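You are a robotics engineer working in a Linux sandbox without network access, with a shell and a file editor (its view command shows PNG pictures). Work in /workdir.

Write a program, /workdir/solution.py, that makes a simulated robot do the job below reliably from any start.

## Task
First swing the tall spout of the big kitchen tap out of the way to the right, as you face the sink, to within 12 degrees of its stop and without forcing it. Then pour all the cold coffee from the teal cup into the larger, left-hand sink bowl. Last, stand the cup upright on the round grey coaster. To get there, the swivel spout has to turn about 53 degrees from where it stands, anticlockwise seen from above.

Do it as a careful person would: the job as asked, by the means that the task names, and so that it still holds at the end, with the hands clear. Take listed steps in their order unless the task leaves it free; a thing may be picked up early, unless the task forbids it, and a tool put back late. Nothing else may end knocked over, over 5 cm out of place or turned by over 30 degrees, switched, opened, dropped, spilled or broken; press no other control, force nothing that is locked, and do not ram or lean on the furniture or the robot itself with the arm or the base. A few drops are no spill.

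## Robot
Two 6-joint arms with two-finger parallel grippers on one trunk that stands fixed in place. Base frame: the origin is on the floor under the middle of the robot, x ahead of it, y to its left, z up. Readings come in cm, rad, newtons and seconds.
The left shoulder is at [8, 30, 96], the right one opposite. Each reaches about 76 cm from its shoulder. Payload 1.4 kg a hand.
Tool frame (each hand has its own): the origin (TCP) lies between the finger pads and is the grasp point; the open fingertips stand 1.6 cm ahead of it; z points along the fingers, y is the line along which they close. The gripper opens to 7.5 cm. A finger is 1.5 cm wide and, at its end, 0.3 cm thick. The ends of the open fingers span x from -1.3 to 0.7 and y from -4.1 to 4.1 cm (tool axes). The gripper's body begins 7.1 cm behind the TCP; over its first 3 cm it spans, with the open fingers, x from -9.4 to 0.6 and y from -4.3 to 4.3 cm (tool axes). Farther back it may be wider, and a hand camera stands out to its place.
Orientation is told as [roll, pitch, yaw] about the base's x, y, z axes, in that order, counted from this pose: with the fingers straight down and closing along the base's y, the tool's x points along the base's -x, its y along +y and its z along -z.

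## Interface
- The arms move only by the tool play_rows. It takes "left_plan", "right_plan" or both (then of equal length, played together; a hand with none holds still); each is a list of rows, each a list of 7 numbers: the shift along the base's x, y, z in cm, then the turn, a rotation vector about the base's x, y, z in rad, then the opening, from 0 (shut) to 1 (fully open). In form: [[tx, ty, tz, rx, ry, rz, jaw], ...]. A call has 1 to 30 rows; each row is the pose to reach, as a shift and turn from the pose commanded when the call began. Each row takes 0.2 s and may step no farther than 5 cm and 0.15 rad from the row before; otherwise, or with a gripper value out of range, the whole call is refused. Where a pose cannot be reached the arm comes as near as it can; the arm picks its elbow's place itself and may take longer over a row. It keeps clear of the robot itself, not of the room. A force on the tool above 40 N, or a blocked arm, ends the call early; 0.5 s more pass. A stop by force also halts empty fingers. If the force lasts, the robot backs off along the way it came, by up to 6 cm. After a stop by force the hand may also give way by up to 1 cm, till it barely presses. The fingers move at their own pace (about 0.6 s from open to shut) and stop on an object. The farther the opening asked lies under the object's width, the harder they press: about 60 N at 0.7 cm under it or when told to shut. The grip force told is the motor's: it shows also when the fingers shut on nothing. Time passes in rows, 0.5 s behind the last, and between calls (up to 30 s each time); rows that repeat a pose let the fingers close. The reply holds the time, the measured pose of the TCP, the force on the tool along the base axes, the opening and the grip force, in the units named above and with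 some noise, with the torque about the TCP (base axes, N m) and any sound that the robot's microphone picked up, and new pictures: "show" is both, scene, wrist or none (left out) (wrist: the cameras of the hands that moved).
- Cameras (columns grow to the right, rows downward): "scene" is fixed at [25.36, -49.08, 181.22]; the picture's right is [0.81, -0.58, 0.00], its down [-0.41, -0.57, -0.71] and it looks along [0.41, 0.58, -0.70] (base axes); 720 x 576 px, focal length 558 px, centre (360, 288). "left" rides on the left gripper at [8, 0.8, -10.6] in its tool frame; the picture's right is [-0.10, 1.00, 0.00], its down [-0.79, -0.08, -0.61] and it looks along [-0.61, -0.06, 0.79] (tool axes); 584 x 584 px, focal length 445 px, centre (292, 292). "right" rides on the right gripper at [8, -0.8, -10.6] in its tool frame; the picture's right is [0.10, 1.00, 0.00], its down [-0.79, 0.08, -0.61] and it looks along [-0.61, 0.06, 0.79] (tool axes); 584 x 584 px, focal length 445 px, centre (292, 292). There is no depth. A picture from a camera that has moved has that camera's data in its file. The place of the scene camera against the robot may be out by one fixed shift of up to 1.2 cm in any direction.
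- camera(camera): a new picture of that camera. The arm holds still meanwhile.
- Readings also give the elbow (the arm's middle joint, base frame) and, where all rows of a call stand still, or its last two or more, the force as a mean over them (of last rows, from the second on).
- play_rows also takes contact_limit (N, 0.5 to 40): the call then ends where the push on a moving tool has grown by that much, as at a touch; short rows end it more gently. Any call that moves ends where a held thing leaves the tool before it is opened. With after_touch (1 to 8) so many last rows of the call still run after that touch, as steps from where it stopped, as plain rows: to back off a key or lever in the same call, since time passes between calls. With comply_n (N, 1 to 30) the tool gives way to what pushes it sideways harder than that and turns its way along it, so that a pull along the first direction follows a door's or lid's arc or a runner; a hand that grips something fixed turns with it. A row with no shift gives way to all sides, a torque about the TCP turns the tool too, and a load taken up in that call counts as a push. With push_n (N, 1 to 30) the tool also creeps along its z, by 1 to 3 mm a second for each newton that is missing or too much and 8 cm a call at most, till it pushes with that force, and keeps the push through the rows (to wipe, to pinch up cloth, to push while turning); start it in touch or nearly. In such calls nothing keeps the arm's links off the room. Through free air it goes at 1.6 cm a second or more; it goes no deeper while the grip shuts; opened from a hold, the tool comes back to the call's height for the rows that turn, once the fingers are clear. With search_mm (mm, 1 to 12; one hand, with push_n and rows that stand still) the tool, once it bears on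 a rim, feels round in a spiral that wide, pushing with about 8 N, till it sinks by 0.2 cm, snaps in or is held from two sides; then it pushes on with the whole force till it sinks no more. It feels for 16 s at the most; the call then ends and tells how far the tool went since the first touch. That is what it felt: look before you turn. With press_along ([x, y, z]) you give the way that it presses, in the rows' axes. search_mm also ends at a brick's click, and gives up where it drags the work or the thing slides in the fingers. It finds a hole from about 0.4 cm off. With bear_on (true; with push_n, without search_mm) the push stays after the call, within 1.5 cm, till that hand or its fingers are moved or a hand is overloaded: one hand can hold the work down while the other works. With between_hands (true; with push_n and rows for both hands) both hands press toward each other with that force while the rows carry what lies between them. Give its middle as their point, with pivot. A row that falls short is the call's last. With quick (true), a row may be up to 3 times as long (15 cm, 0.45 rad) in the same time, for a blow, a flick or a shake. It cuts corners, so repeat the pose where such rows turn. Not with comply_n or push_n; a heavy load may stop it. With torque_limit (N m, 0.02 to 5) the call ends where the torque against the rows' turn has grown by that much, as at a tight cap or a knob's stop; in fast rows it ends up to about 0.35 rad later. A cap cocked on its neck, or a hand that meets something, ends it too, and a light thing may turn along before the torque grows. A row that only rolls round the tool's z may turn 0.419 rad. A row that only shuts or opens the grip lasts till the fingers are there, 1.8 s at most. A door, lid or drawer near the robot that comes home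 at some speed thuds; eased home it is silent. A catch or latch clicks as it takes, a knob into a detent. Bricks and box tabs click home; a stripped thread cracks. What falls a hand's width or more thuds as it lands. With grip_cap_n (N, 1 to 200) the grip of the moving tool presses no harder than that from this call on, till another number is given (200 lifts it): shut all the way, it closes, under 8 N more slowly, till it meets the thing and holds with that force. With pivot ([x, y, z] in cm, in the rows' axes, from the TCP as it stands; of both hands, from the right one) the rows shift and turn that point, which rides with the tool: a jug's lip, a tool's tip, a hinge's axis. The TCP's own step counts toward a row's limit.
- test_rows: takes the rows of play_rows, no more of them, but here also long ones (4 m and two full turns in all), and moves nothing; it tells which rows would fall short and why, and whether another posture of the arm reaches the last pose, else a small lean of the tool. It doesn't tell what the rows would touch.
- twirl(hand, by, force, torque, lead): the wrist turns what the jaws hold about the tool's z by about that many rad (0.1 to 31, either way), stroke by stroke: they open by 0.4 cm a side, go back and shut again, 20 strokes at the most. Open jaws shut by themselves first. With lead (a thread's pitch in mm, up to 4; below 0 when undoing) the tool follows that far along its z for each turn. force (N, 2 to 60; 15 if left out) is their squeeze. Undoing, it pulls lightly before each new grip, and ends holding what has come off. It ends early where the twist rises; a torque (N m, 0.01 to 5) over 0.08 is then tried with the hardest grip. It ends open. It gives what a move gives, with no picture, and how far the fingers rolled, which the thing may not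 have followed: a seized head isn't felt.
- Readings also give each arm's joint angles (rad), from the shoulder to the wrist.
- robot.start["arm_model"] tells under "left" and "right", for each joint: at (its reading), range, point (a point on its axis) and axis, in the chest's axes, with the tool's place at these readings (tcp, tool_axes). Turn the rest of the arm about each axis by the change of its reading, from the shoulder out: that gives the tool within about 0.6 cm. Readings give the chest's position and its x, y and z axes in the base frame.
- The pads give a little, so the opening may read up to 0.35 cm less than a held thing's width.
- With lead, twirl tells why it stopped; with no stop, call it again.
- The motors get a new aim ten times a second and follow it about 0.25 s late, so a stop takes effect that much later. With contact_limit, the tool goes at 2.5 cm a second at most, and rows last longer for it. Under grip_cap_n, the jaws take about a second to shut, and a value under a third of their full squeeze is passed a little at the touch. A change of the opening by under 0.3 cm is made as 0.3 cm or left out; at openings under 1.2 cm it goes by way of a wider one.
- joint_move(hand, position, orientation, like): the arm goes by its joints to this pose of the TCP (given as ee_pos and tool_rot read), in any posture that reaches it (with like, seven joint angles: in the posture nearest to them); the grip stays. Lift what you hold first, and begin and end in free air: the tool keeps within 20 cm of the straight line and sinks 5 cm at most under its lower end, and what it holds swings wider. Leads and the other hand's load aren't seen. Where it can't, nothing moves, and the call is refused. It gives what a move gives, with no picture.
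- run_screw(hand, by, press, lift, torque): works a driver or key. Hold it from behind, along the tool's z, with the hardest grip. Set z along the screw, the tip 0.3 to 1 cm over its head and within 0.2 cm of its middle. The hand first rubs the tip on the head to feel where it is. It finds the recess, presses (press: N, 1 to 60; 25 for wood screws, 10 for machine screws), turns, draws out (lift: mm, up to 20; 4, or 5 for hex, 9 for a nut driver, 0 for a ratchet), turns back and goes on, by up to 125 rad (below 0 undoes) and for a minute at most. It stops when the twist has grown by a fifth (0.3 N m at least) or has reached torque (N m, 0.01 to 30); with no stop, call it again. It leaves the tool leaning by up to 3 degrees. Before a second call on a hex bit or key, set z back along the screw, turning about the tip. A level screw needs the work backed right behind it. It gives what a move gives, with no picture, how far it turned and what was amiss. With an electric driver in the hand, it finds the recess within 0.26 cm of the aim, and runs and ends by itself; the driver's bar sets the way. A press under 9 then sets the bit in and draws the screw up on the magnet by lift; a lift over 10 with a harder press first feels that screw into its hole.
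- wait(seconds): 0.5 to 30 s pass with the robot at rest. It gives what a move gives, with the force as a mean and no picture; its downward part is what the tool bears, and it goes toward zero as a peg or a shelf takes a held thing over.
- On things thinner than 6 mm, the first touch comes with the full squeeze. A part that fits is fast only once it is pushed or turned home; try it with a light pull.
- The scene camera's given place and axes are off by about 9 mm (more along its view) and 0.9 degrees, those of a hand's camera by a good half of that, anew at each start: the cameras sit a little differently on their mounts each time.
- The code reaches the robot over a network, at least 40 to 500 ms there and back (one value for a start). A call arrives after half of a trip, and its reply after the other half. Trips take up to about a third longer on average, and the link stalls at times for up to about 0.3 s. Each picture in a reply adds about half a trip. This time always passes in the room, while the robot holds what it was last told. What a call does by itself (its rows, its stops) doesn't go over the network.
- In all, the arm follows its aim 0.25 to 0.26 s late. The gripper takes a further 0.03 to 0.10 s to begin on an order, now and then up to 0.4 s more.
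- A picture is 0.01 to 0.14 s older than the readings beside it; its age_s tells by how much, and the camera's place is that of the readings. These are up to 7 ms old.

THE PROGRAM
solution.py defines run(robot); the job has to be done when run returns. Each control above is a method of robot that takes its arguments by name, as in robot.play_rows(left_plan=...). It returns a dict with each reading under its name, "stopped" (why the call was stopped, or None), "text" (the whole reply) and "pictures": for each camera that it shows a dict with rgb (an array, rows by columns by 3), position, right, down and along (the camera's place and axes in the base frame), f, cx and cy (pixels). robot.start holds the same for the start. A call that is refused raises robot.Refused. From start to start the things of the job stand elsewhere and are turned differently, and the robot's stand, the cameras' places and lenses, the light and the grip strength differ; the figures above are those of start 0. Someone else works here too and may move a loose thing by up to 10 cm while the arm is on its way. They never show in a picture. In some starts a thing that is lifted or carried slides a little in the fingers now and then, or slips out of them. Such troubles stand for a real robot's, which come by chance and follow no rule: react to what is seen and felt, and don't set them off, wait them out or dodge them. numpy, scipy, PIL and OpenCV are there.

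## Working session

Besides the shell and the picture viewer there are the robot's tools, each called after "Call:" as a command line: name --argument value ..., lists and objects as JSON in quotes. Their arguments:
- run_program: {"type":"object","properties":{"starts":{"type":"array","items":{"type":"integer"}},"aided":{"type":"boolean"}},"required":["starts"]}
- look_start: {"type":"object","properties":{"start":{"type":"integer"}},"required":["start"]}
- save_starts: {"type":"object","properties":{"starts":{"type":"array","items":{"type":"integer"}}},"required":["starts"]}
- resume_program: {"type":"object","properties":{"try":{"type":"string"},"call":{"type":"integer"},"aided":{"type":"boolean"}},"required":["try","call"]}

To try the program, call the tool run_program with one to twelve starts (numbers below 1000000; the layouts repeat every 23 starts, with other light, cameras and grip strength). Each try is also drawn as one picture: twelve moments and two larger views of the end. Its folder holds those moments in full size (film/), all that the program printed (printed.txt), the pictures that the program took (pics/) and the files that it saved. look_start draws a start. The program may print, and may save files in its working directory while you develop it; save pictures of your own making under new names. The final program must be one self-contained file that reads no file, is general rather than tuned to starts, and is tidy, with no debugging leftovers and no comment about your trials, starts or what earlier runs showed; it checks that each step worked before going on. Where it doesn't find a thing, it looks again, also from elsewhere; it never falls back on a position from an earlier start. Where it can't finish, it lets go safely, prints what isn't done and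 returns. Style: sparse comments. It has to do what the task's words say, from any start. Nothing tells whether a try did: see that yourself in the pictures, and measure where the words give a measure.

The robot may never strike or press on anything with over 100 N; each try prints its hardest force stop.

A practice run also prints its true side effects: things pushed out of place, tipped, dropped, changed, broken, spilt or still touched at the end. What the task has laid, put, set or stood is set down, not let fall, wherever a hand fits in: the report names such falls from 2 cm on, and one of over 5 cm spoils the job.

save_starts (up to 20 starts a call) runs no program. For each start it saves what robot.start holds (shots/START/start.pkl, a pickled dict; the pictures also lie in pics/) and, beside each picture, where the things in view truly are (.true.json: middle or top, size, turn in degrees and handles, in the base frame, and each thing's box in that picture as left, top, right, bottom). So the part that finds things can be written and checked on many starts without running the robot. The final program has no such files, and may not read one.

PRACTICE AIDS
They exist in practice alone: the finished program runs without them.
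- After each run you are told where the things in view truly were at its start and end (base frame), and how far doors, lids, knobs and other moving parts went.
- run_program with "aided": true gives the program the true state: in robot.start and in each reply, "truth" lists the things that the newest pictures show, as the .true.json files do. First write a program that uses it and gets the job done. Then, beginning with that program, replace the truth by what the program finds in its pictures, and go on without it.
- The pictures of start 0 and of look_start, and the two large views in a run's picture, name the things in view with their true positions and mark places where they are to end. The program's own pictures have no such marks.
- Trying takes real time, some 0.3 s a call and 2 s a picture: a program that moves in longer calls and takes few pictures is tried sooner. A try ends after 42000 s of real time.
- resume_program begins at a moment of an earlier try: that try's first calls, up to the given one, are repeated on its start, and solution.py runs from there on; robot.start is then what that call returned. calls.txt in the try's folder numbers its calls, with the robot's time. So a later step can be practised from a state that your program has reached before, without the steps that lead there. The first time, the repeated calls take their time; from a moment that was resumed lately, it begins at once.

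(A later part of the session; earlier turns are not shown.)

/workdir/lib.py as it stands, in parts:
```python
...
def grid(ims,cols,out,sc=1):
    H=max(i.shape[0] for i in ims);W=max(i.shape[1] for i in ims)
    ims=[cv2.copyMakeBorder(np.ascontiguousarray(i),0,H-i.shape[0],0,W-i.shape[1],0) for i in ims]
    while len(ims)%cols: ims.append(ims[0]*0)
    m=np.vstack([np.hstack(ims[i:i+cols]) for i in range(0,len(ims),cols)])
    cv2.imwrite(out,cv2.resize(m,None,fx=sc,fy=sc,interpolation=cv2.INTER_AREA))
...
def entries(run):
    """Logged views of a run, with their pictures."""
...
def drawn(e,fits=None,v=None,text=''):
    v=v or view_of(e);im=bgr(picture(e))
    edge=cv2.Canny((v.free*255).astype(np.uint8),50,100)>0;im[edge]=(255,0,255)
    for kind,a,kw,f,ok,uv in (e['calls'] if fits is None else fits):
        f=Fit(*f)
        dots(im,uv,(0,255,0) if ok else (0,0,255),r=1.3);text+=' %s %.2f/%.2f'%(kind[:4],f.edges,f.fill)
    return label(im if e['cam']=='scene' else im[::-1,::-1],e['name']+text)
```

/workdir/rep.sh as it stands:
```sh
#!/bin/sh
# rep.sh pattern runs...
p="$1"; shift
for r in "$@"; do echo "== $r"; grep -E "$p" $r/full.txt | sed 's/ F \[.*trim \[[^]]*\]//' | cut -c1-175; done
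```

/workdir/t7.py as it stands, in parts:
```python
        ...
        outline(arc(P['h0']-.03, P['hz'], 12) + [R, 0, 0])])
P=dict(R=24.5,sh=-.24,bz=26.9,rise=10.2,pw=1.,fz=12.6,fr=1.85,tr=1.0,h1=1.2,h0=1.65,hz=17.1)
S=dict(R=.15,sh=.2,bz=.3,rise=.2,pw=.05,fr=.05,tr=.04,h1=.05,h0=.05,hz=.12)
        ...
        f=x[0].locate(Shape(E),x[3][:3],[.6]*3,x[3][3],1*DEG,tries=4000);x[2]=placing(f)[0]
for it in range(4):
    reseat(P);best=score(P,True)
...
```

View /workdir/v/a.png

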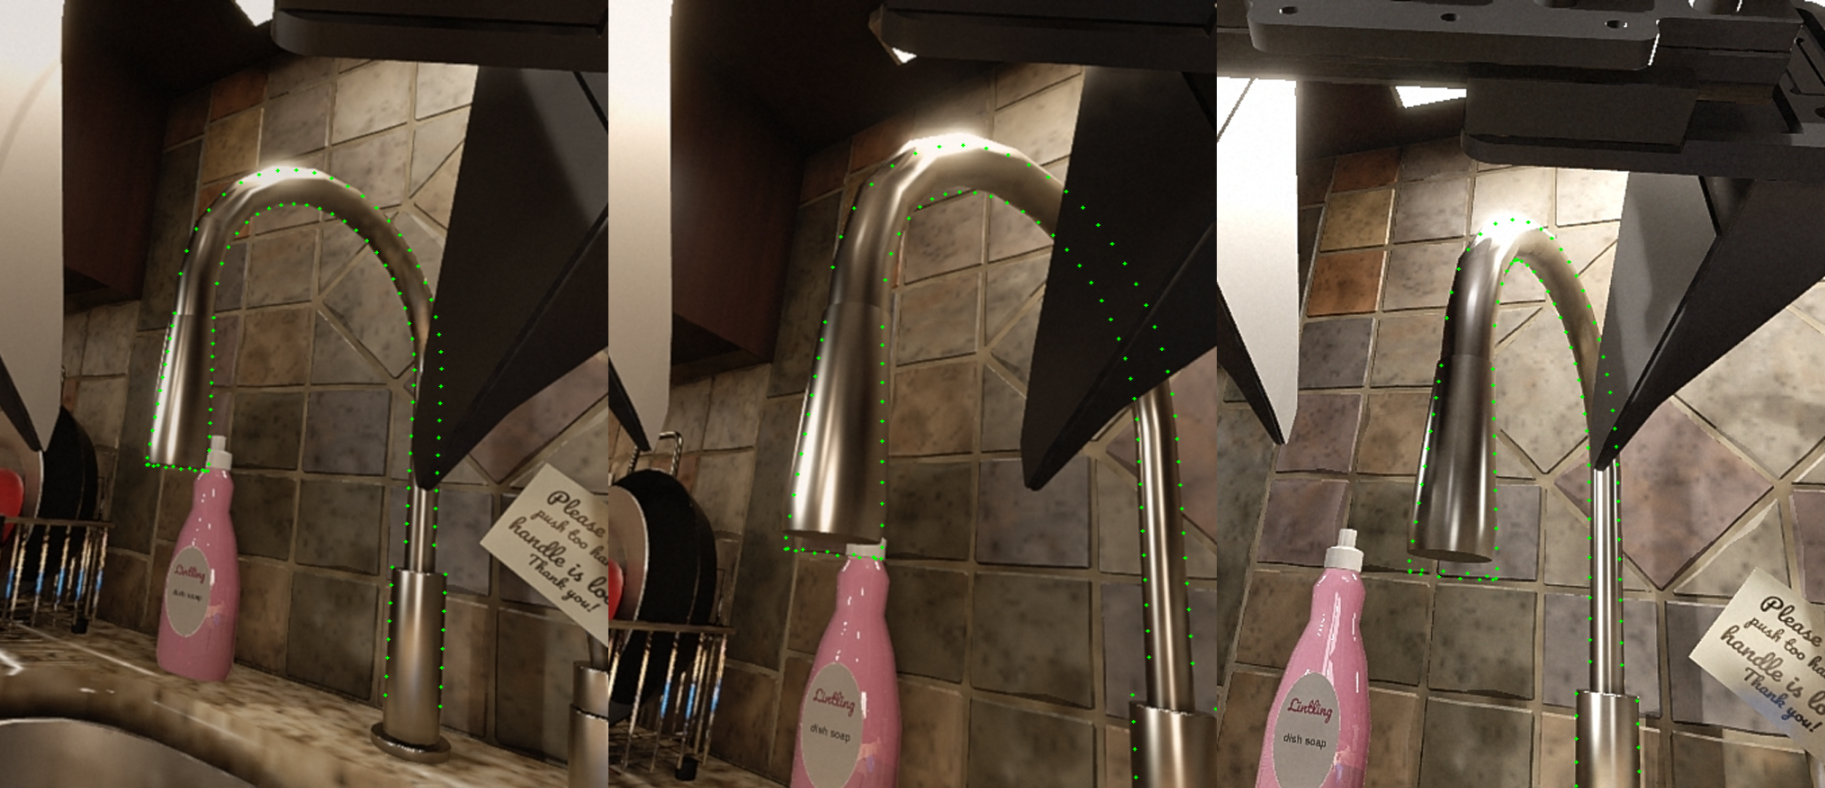

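```bash
cd /workdir && for s in 6 14 7; do echo == $s; sed -n '/been tipped/,$p' runs/009_start$s/full.txt | grep -E "FIT|true|set_down|pinch/grip" | sed 's/ F \[.*trim \[[^]]*\]//' | cut -c1-150 | head -32; done
```

```text
== 6
   true cup [28.8, 17.0, 101.4] tilt 30 [95.4, 107.5] yaw -111.0
FIT held #49 ok rim [ 0.35 -0.16 -0.23] [-2.2 -1.4 -0.7] edges 0.85 fill 0.90
FIT coaster #49 left ok pos [38.51 27.95 91.44] yaw -163.7 skew [ 2.   1.4 -0. ] edges 0.87 fill 0.66 ERR [ 0.01 -0.25 -0.06]
   true cup [38.5, 26.3, 98.2] tilt 4 [93.6, 102.8] yaw -107.0
FIT held #51 ok rim [-0.17 -0.02  0.02] [-0.6  1.9  0.1] edges 0.75 fill 0.86
   52 t122 stand_cup/set_down/carry left [39.6 30.9 99.3] err [ 0.34 -0.05  0.86] [-0.  -2.  -0.1] w 0.98 
   53 t124 stand_cup/set_down left [39.6 30.9 99.3] err [0.3  0.06 0.74] [-0.2 -1.9 -0.2] w 0.98 
   54 t126 stand_cup/set_down left [ 39.6  30.9 100.1] err [-0.17 -0.01  0.09] [-0.2 -0.1 -0.2] w 0.98 
   55 t128 stand_cup/set_down/grip left [ 39.6  30.9 100.1] err [-0.04  0.01  0.48] [-0.2 -0.4 -0.1] w 4.48 
   56 t131 stand_cup/set_down left [ 36.3  30.8 106.1] err [0.04 0.04 0.19] [-0.1 -0.3 -0.3] w 4.48 
FIT cup #57 scene ok pos [40.47 27.18 91.49] yaw -119.9 skew [-0.3 -0.  -0. ] edges 0.71 fill 0.95 ERR [ 1.34 -1.25 -0.01]
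FIT cup #59 left ok pos [38.56 27.88 92.39] yaw 173.2 skew [ 1.7  4.3 -0. ] edges 0.74 fill 0.87 ERR [-0.56 -0.54  0.89]
FIT cup #61 left ok pos [39.12 28.99 92.06] yaw 162.4 skew [2.2 4.3 0.1] edges 0.51 fill 0.64 ERR [-0.01  0.56  0.56]
FIT cup #63 left NONE pos [39.35 27.08 91.41] yaw -172.3 skew [ 0.4  2.1 -0.2] edges 0.29 fill 0.46 ERR [ 0.22 -1.34 -0.09]
FIT cup #65 scene ok pos [40.45 27.41 91.68] yaw -119.8 skew [-0.2  0.  -0.1] edges 0.70 fill 0.96 ERR [ 1.32 -1.01  0.18]
== 14
   true cup [29.9, 36.1, 101.9] tilt 21 [95.7, 108.1] yaw 43.0
FIT held #48 ok rim [ 0.49 -0.02 -0.07] [-0.7  5.7  1.6] edges 0.78 fill 0.95
FIT coaster #48 left ok pos [38.17 23.1  91.34] yaw 148.2 skew [ 0.4 -0.3 -0.2] edges 0.64 fill 0.62 ERR [ 0.07 -0.6  -0.16]
   true cup [39.3, 24.4, 99.3] tilt 5 [94.5, 104.1] yaw 42.0
FIT held #50 ok rim [-0.78 -0.16  0.37] [-1.6  4.1 -1.8] edges 0.73 fill 0.72
   51 t112 stand_cup/set_down/carry left [37.9 19.7 99.4] err [-0.25  0.01  0.08] [-0.1 -0.  -0.2] w 0.79 
   52 t114 stand_cup/set_down left [37.9 19.7 99.4] err [-0.23  0.01  0.04] [-0.2  0.3 -0.3] w 0.76 
   53 t117 stand_cup/set_down/grip left [37.9 19.7 99.4] err [-0.27 -0.06  0.08] [-0.2  0.2 -0.3] w 4.46 
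   54 t120 stand_cup/set_down left [ 34.7  20.6 105.4] err [-0.03  0.07  0.24] [-0.2 -0.2 -0.4] w 4.46 
FIT cup #55 scene ok pos [35.52 22.65 91.48] yaw -89.6 skew [-0.  -0.1 -0. ] edges 0.67 fill 0.81 ERR [-2.88 -0.11 -0.02]
FIT cup #57 left ok pos [37.92 22.86 92.07] yaw 157.6 skew [ 0.9  1.7 -0. ] edges 0.73 fill 0.79 ERR [-0.48  0.1   0.57]
FIT cup #59 left NONE pos [88.91 18.2  91.44] yaw 165.4 skew [-0.9 -2.8 -0.3] edges 0.47 fill -0.08 ERR [50.51 -4.57 -0.06]
FIT cup #61 left ok pos [38.67 22.18 91.83] yaw 177.5 skew [-2.2 -0.   0.5] edges 0.70 fill 0.75 ERR [ 0.27 -0.58  0.33]
FIT cup #63 scene ok pos [35.12 22.87 91.48] yaw -89.3 skew [ 0.1  0.1 -0. ] edges 0.66 fill 0.83 ERR [-3.28  0.11 -0.02]
== 7
   true cup [39.0, 40.2, 101.6] tilt 26 [95.3, 108.0] yaw 115.0
FIT held #47 ok rim [ 1.55  0.83 -0.03] [-1.6  2.7  4.4] edges 0.81 fill 0.97
FIT coaster #47 left ok pos [48.84 28.14 91.45] yaw 154.0 skew [-2.1  1.1  0.1] edges 0.90 fill 0.64 ERR [-0.06 -0.16 -0.05]
   true cup [46.5, 28.9, 98.6] tilt 3 [94.0, 103.1] yaw 119.0
FIT held #49 ok rim [0.48 0.4  0.13] [ 0.2 -0.9  1.2] edges 0.60 fill 0.88
   50 t109 stand_cup/set_down/carry left [47.4 23.7 99.3] err [0.17 0.1  0.52] [ 0.2 -1.   0. ] w 0.92 
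   51 t111 stand_cup/set_down left [47.4 23.7 99.3] err [0.13 0.01 0.43] [ 0.3 -1.1 -0. ] w 0.92 
   52 t112 stand_cup/set_down left [47.4 23.7 99.8] err [-0.27  0.08 -0.01] [ 0.5  0.3 -0.1] w 0.92 
   53 t114 stand_cup/set_down/grip left [47.4 23.7 99.8] err [-0.25  0.05  0.02] [ 0.4  0.2 -0. ] w 4.54 
   54 t117 stand_cup/set_down left [ 44.1  23.8 105.8] err [ 0.1  -0.02  0.11] [-0.  -0.2 -0.2] w 4.54 
FIT cup #56 left ok pos [45.94 26.94 92.24] yaw 171.2 skew [-0.6  3.6 -0. ] edges 0.69 fill 0.70 ERR [-0.86  0.2   0.74]
FIT covered #56 left NONE pos [45.78 28.14 91.66] yaw 170.9 skew [-0.3 -0.  -0.1] edges 0.34 fill 0.65 ERR [-3.12 -0.16  0.16]
FIT coaster #56 left NONE pos [45.72 28.3  91.44] yaw 173.8 skew [-0.7  0.5 -0.4] edges 0.31 fill 0.19 ERR [-3.18 -0.   -0.06]
FIT cup #58 left ok pos [46.35 25.96 92.22] yaw -168.1 skew [-3.7  3.2  0.2] edges 0.61 fill 0.64 ERR [-0.45 -0.78  0.72]
FIT covered #58 left NONE pos [46.21 27.01 91.61] yaw -169.0 skew [-0.2 -0.  -0.1] edges 0.32 fill 0.72 ERR [-2.69 -1.29  0.11]
FIT coaster #58 left NONE pos [46.5  26.82 91.55] yaw -167.2 skew [-1.  -0.7 -0.6] edges 0.23 fill 0.18 ERR [-2.4  -1.48  0.05]
FIT cup #60 left ok pos [46.55 27.38 92.04] yaw 151.8 skew [-0.   0.7  0.2] edges 0.68 fill 0.81 ERR [-0.25  0.64  0.54]
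FIT covered #60 left ok pos [48.01 28.85 91.5 ] yaw 151.7 skew [-0.2  0.3 -0.3] edges 0.43 fill 0.68 ERR [-0.89  0.55 -0.  ]
FIT cup #62 left ok pos [46.35 26.3  92.19] yaw 172.8 skew [-2.6  2.7  0.7] edges 0.69 fill 0.68 ERR [-0.45 -0.44  0.69]
FIT handle 120 ERR 0
FIT cup #64 left ok pos [47.   26.68 92.38] yaw -173.8 skew [-2.5  2.6  0.3] edges 0.45 fill 0.61 ERR [ 0.2  -0.06  0.88]
FIT held #67 ok rim [0.52 0.31 1.21] [-0.9  2.3  1.8] edges 0.68 fill 0.70
FIT held #69 ok rim [ 1.06  0.89 -0.3 ] [0.1 0.2 3.2] edges 0.62 fill 0.94
   70 t140 pick_cup/pinch/grip left [ 47.8  23.4 100.5] err [ 0.06 -0.06 -0.32] [ 0.3  0.6 -0.1] w 0.95 
FIT held #71 ok rim [ 1.16  0.44 -0.45] [ 0.3 -0.2  3.2] edges 0.71 fill 0.91
   true cup [46.1, 28.4, 99.5] tilt 2 [95.1, 104.0] yaw 98.0
FIT held #74 ok rim [ 0.09  0.02 -0.04] [ 0.1 -0.3  0.2] edges 0.68 fill 0.90
   true cup [37.5, 41.6, 101.1] tilt 28 [95.3, 106.8] yaw 102.0
FIT held #76 ok rim [1.1  0.67 0.01] [0.1 0.9 2.9] edges 0.76 fill 0.94
FIT coaster #76 left ok pos [48.08 28.91 91.44] yaw 153.2 skew [ 0.1  1.4 -0.4] edges 0.82 fill 0.75 ERR [-0.82  0.61 -0.06]
   true cup [46.1, 29.6, 98.5] tilt 4 [93.9, 103.2] yaw 100.0
FIT held #78 ok rim [ 0.52  0.34 -0.06] [ 0.5 -1.8  1.3] edges 0.63 fill 0.83
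```

```bash
cd /workdir && sed -i "s/fr=1.85,tr=1.0,h1=1.2,h0=1.65,hz=17.1/fr=1.95,tr=1.04,h1=1.15,h0=1.62,hz=17.6/; s/range(4)/range(2)/" t7.py && python t7.py && python - <<'E'
from lib import *
ims=[]
for s in (7,14,3,13):
    L=[e for e in entries(f'runs/009_start{s}') if any(c[0]=='held' for c in e['calls'])]
    i=[k for k,e in enumerate(L) if e['held']][0]
    ims+=[drawn(e) for e in L[i-1:i+5]]
grid(ims,6,'v/a.png',.55)
E
./rep.sh 'FIT held|true cup|mount l' runs/009_start7 | head -14;./rep.sh 'FIT held|true cup|mount l' runs/009_start14 | head -15
```

```text
0 0.642 {'R': 24.5, 'sh': 0.16, 'bz': 26.9, 'rise': 10.2, 'pw': 0.95, 'fz': 12.6, 'fr': 1.95, 'tr': 1.04, 'h1': 1.15, 'h0': 1.62, 'hz': 17.6}
1 0.643 {'R': 24.5, 'sh': 0.16, 'bz': 26.9, 'rise': 10.2, 'pw': 0.95, 'fz': 12.6, 'fr': 1.95, 'tr': 1.04, 'h1': 1.15, 'h0': 1.62, 'hz': 17.6}
[-0.17 -0.02 -0.24 -0.   -0.14  0.9  -0.23] [0.26 0.13 0.57 0.27 1.99 2.05 0.96]
== runs/009_start7
FIT mount left [-0.32  0.   -0.1 ] edges 0.83
FIT held #30 ok rim [0.63 0.33 0.08] [ 1.3 -0.2  1.7] edges 0.82 fill 0.92
FIT held #32 ok rim [0.36 0.06 0.11] [ 0.  -0.1  1. ] edges 0.77 fill 0.90
   true cup [60.2, 18.4, 98.2] tilt 3 [93.7, 102.7] yaw 91.0
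FIT held #35 ok rim [-0.24 -0.08  0.03] [-1.3  2.3 -0.4] edges 0.78 fill 0.92
   true cup [51.3, -2.6, 96.8] tilt 2 [92.4, 101.3] yaw 81.0
FIT held #39 ok rim [-0.1  -0.    0.04] [-1.   2.4  0.1] edges 0.77 fill 0.76
   true cup [60.6, -9.2, 102.3] tilt 111 [94.7, 110.0] yaw -144.0
FIT held #43 ok rim [-0.33 -0.14 -0.02] [-1.5  3.5 -0.6] edges 0.70 fill 0.71
   true cup [39.0, 40.2, 101.6] tilt 26 [95.3, 108.0] yaw 115.0
FIT held #47 ok rim [ 1.55  0.83 -0.03] [-1.6  2.7  4.4] edges 0.81 fill 0.97
   true cup [46.5, 28.9, 98.6] tilt 3 [94.0, 103.1] yaw 119.0
FIT held #49 ok rim [0.48 0.4  0.13] [ 0.2 -0.9  1.2] edges 0.60 fill 0.88
== runs/009_start14
FIT mount left [0.45 0.21 0.38] edges 0.76
FIT held #29 ok rim [0.14 0.32 0.44] [-2.4  5.   1.1] edges 0.66 fill 0.91
FIT held #31 ok rim [0.04 0.3  0.03] [-1.3  3.4  0.6] edges 0.61 fill 0.87
FIT held #33 ok rim [-0.05 -0.05 -0.12] [-1.4  3.3  0. ] edges 0.67 fill 0.77
   true cup [55.6, 28.5, 98.4] tilt 2 [94.0, 102.9] yaw 73.0
FIT held #36 ok rim [ 0.33  0.11 -0.22] [ 1.9 -0.7  0.8] edges 0.77 fill 0.91
   true cup [53.3, -4.2, 98.2] tilt 3 [93.8, 102.7] yaw 21.0
FIT held #40 ok rim [ 0.57  0.33 -0.37] [2.5 0.6 1.8] edges 0.85 fill 0.89
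   true cup [61.8, -8.6, 103.2] tilt 112 [95.5, 110.8] yaw -26.0
FIT held #44 ok rim [ 0.21 -0.23  0.11] [-1.5 -0.6  0.2] edges 0.76 fill 0.74
   true cup [29.9, 36.1, 101.9] tilt 21 [95.7, 108.1] yaw 43.0
FIT held #48 ok rim [ 0.49 -0.02 -0.07] [-0.7  5.7  1.6] edges 0.78 fill 0.95
   true cup [39.3, 24.4, 99.3] tilt 5 [94.5, 104.1] yaw 42.0
FIT held #50 ok rim [-0.78 -0.16  0.37] [-1.6  4.1 -1.8] edges 0.73 fill 0.72
```

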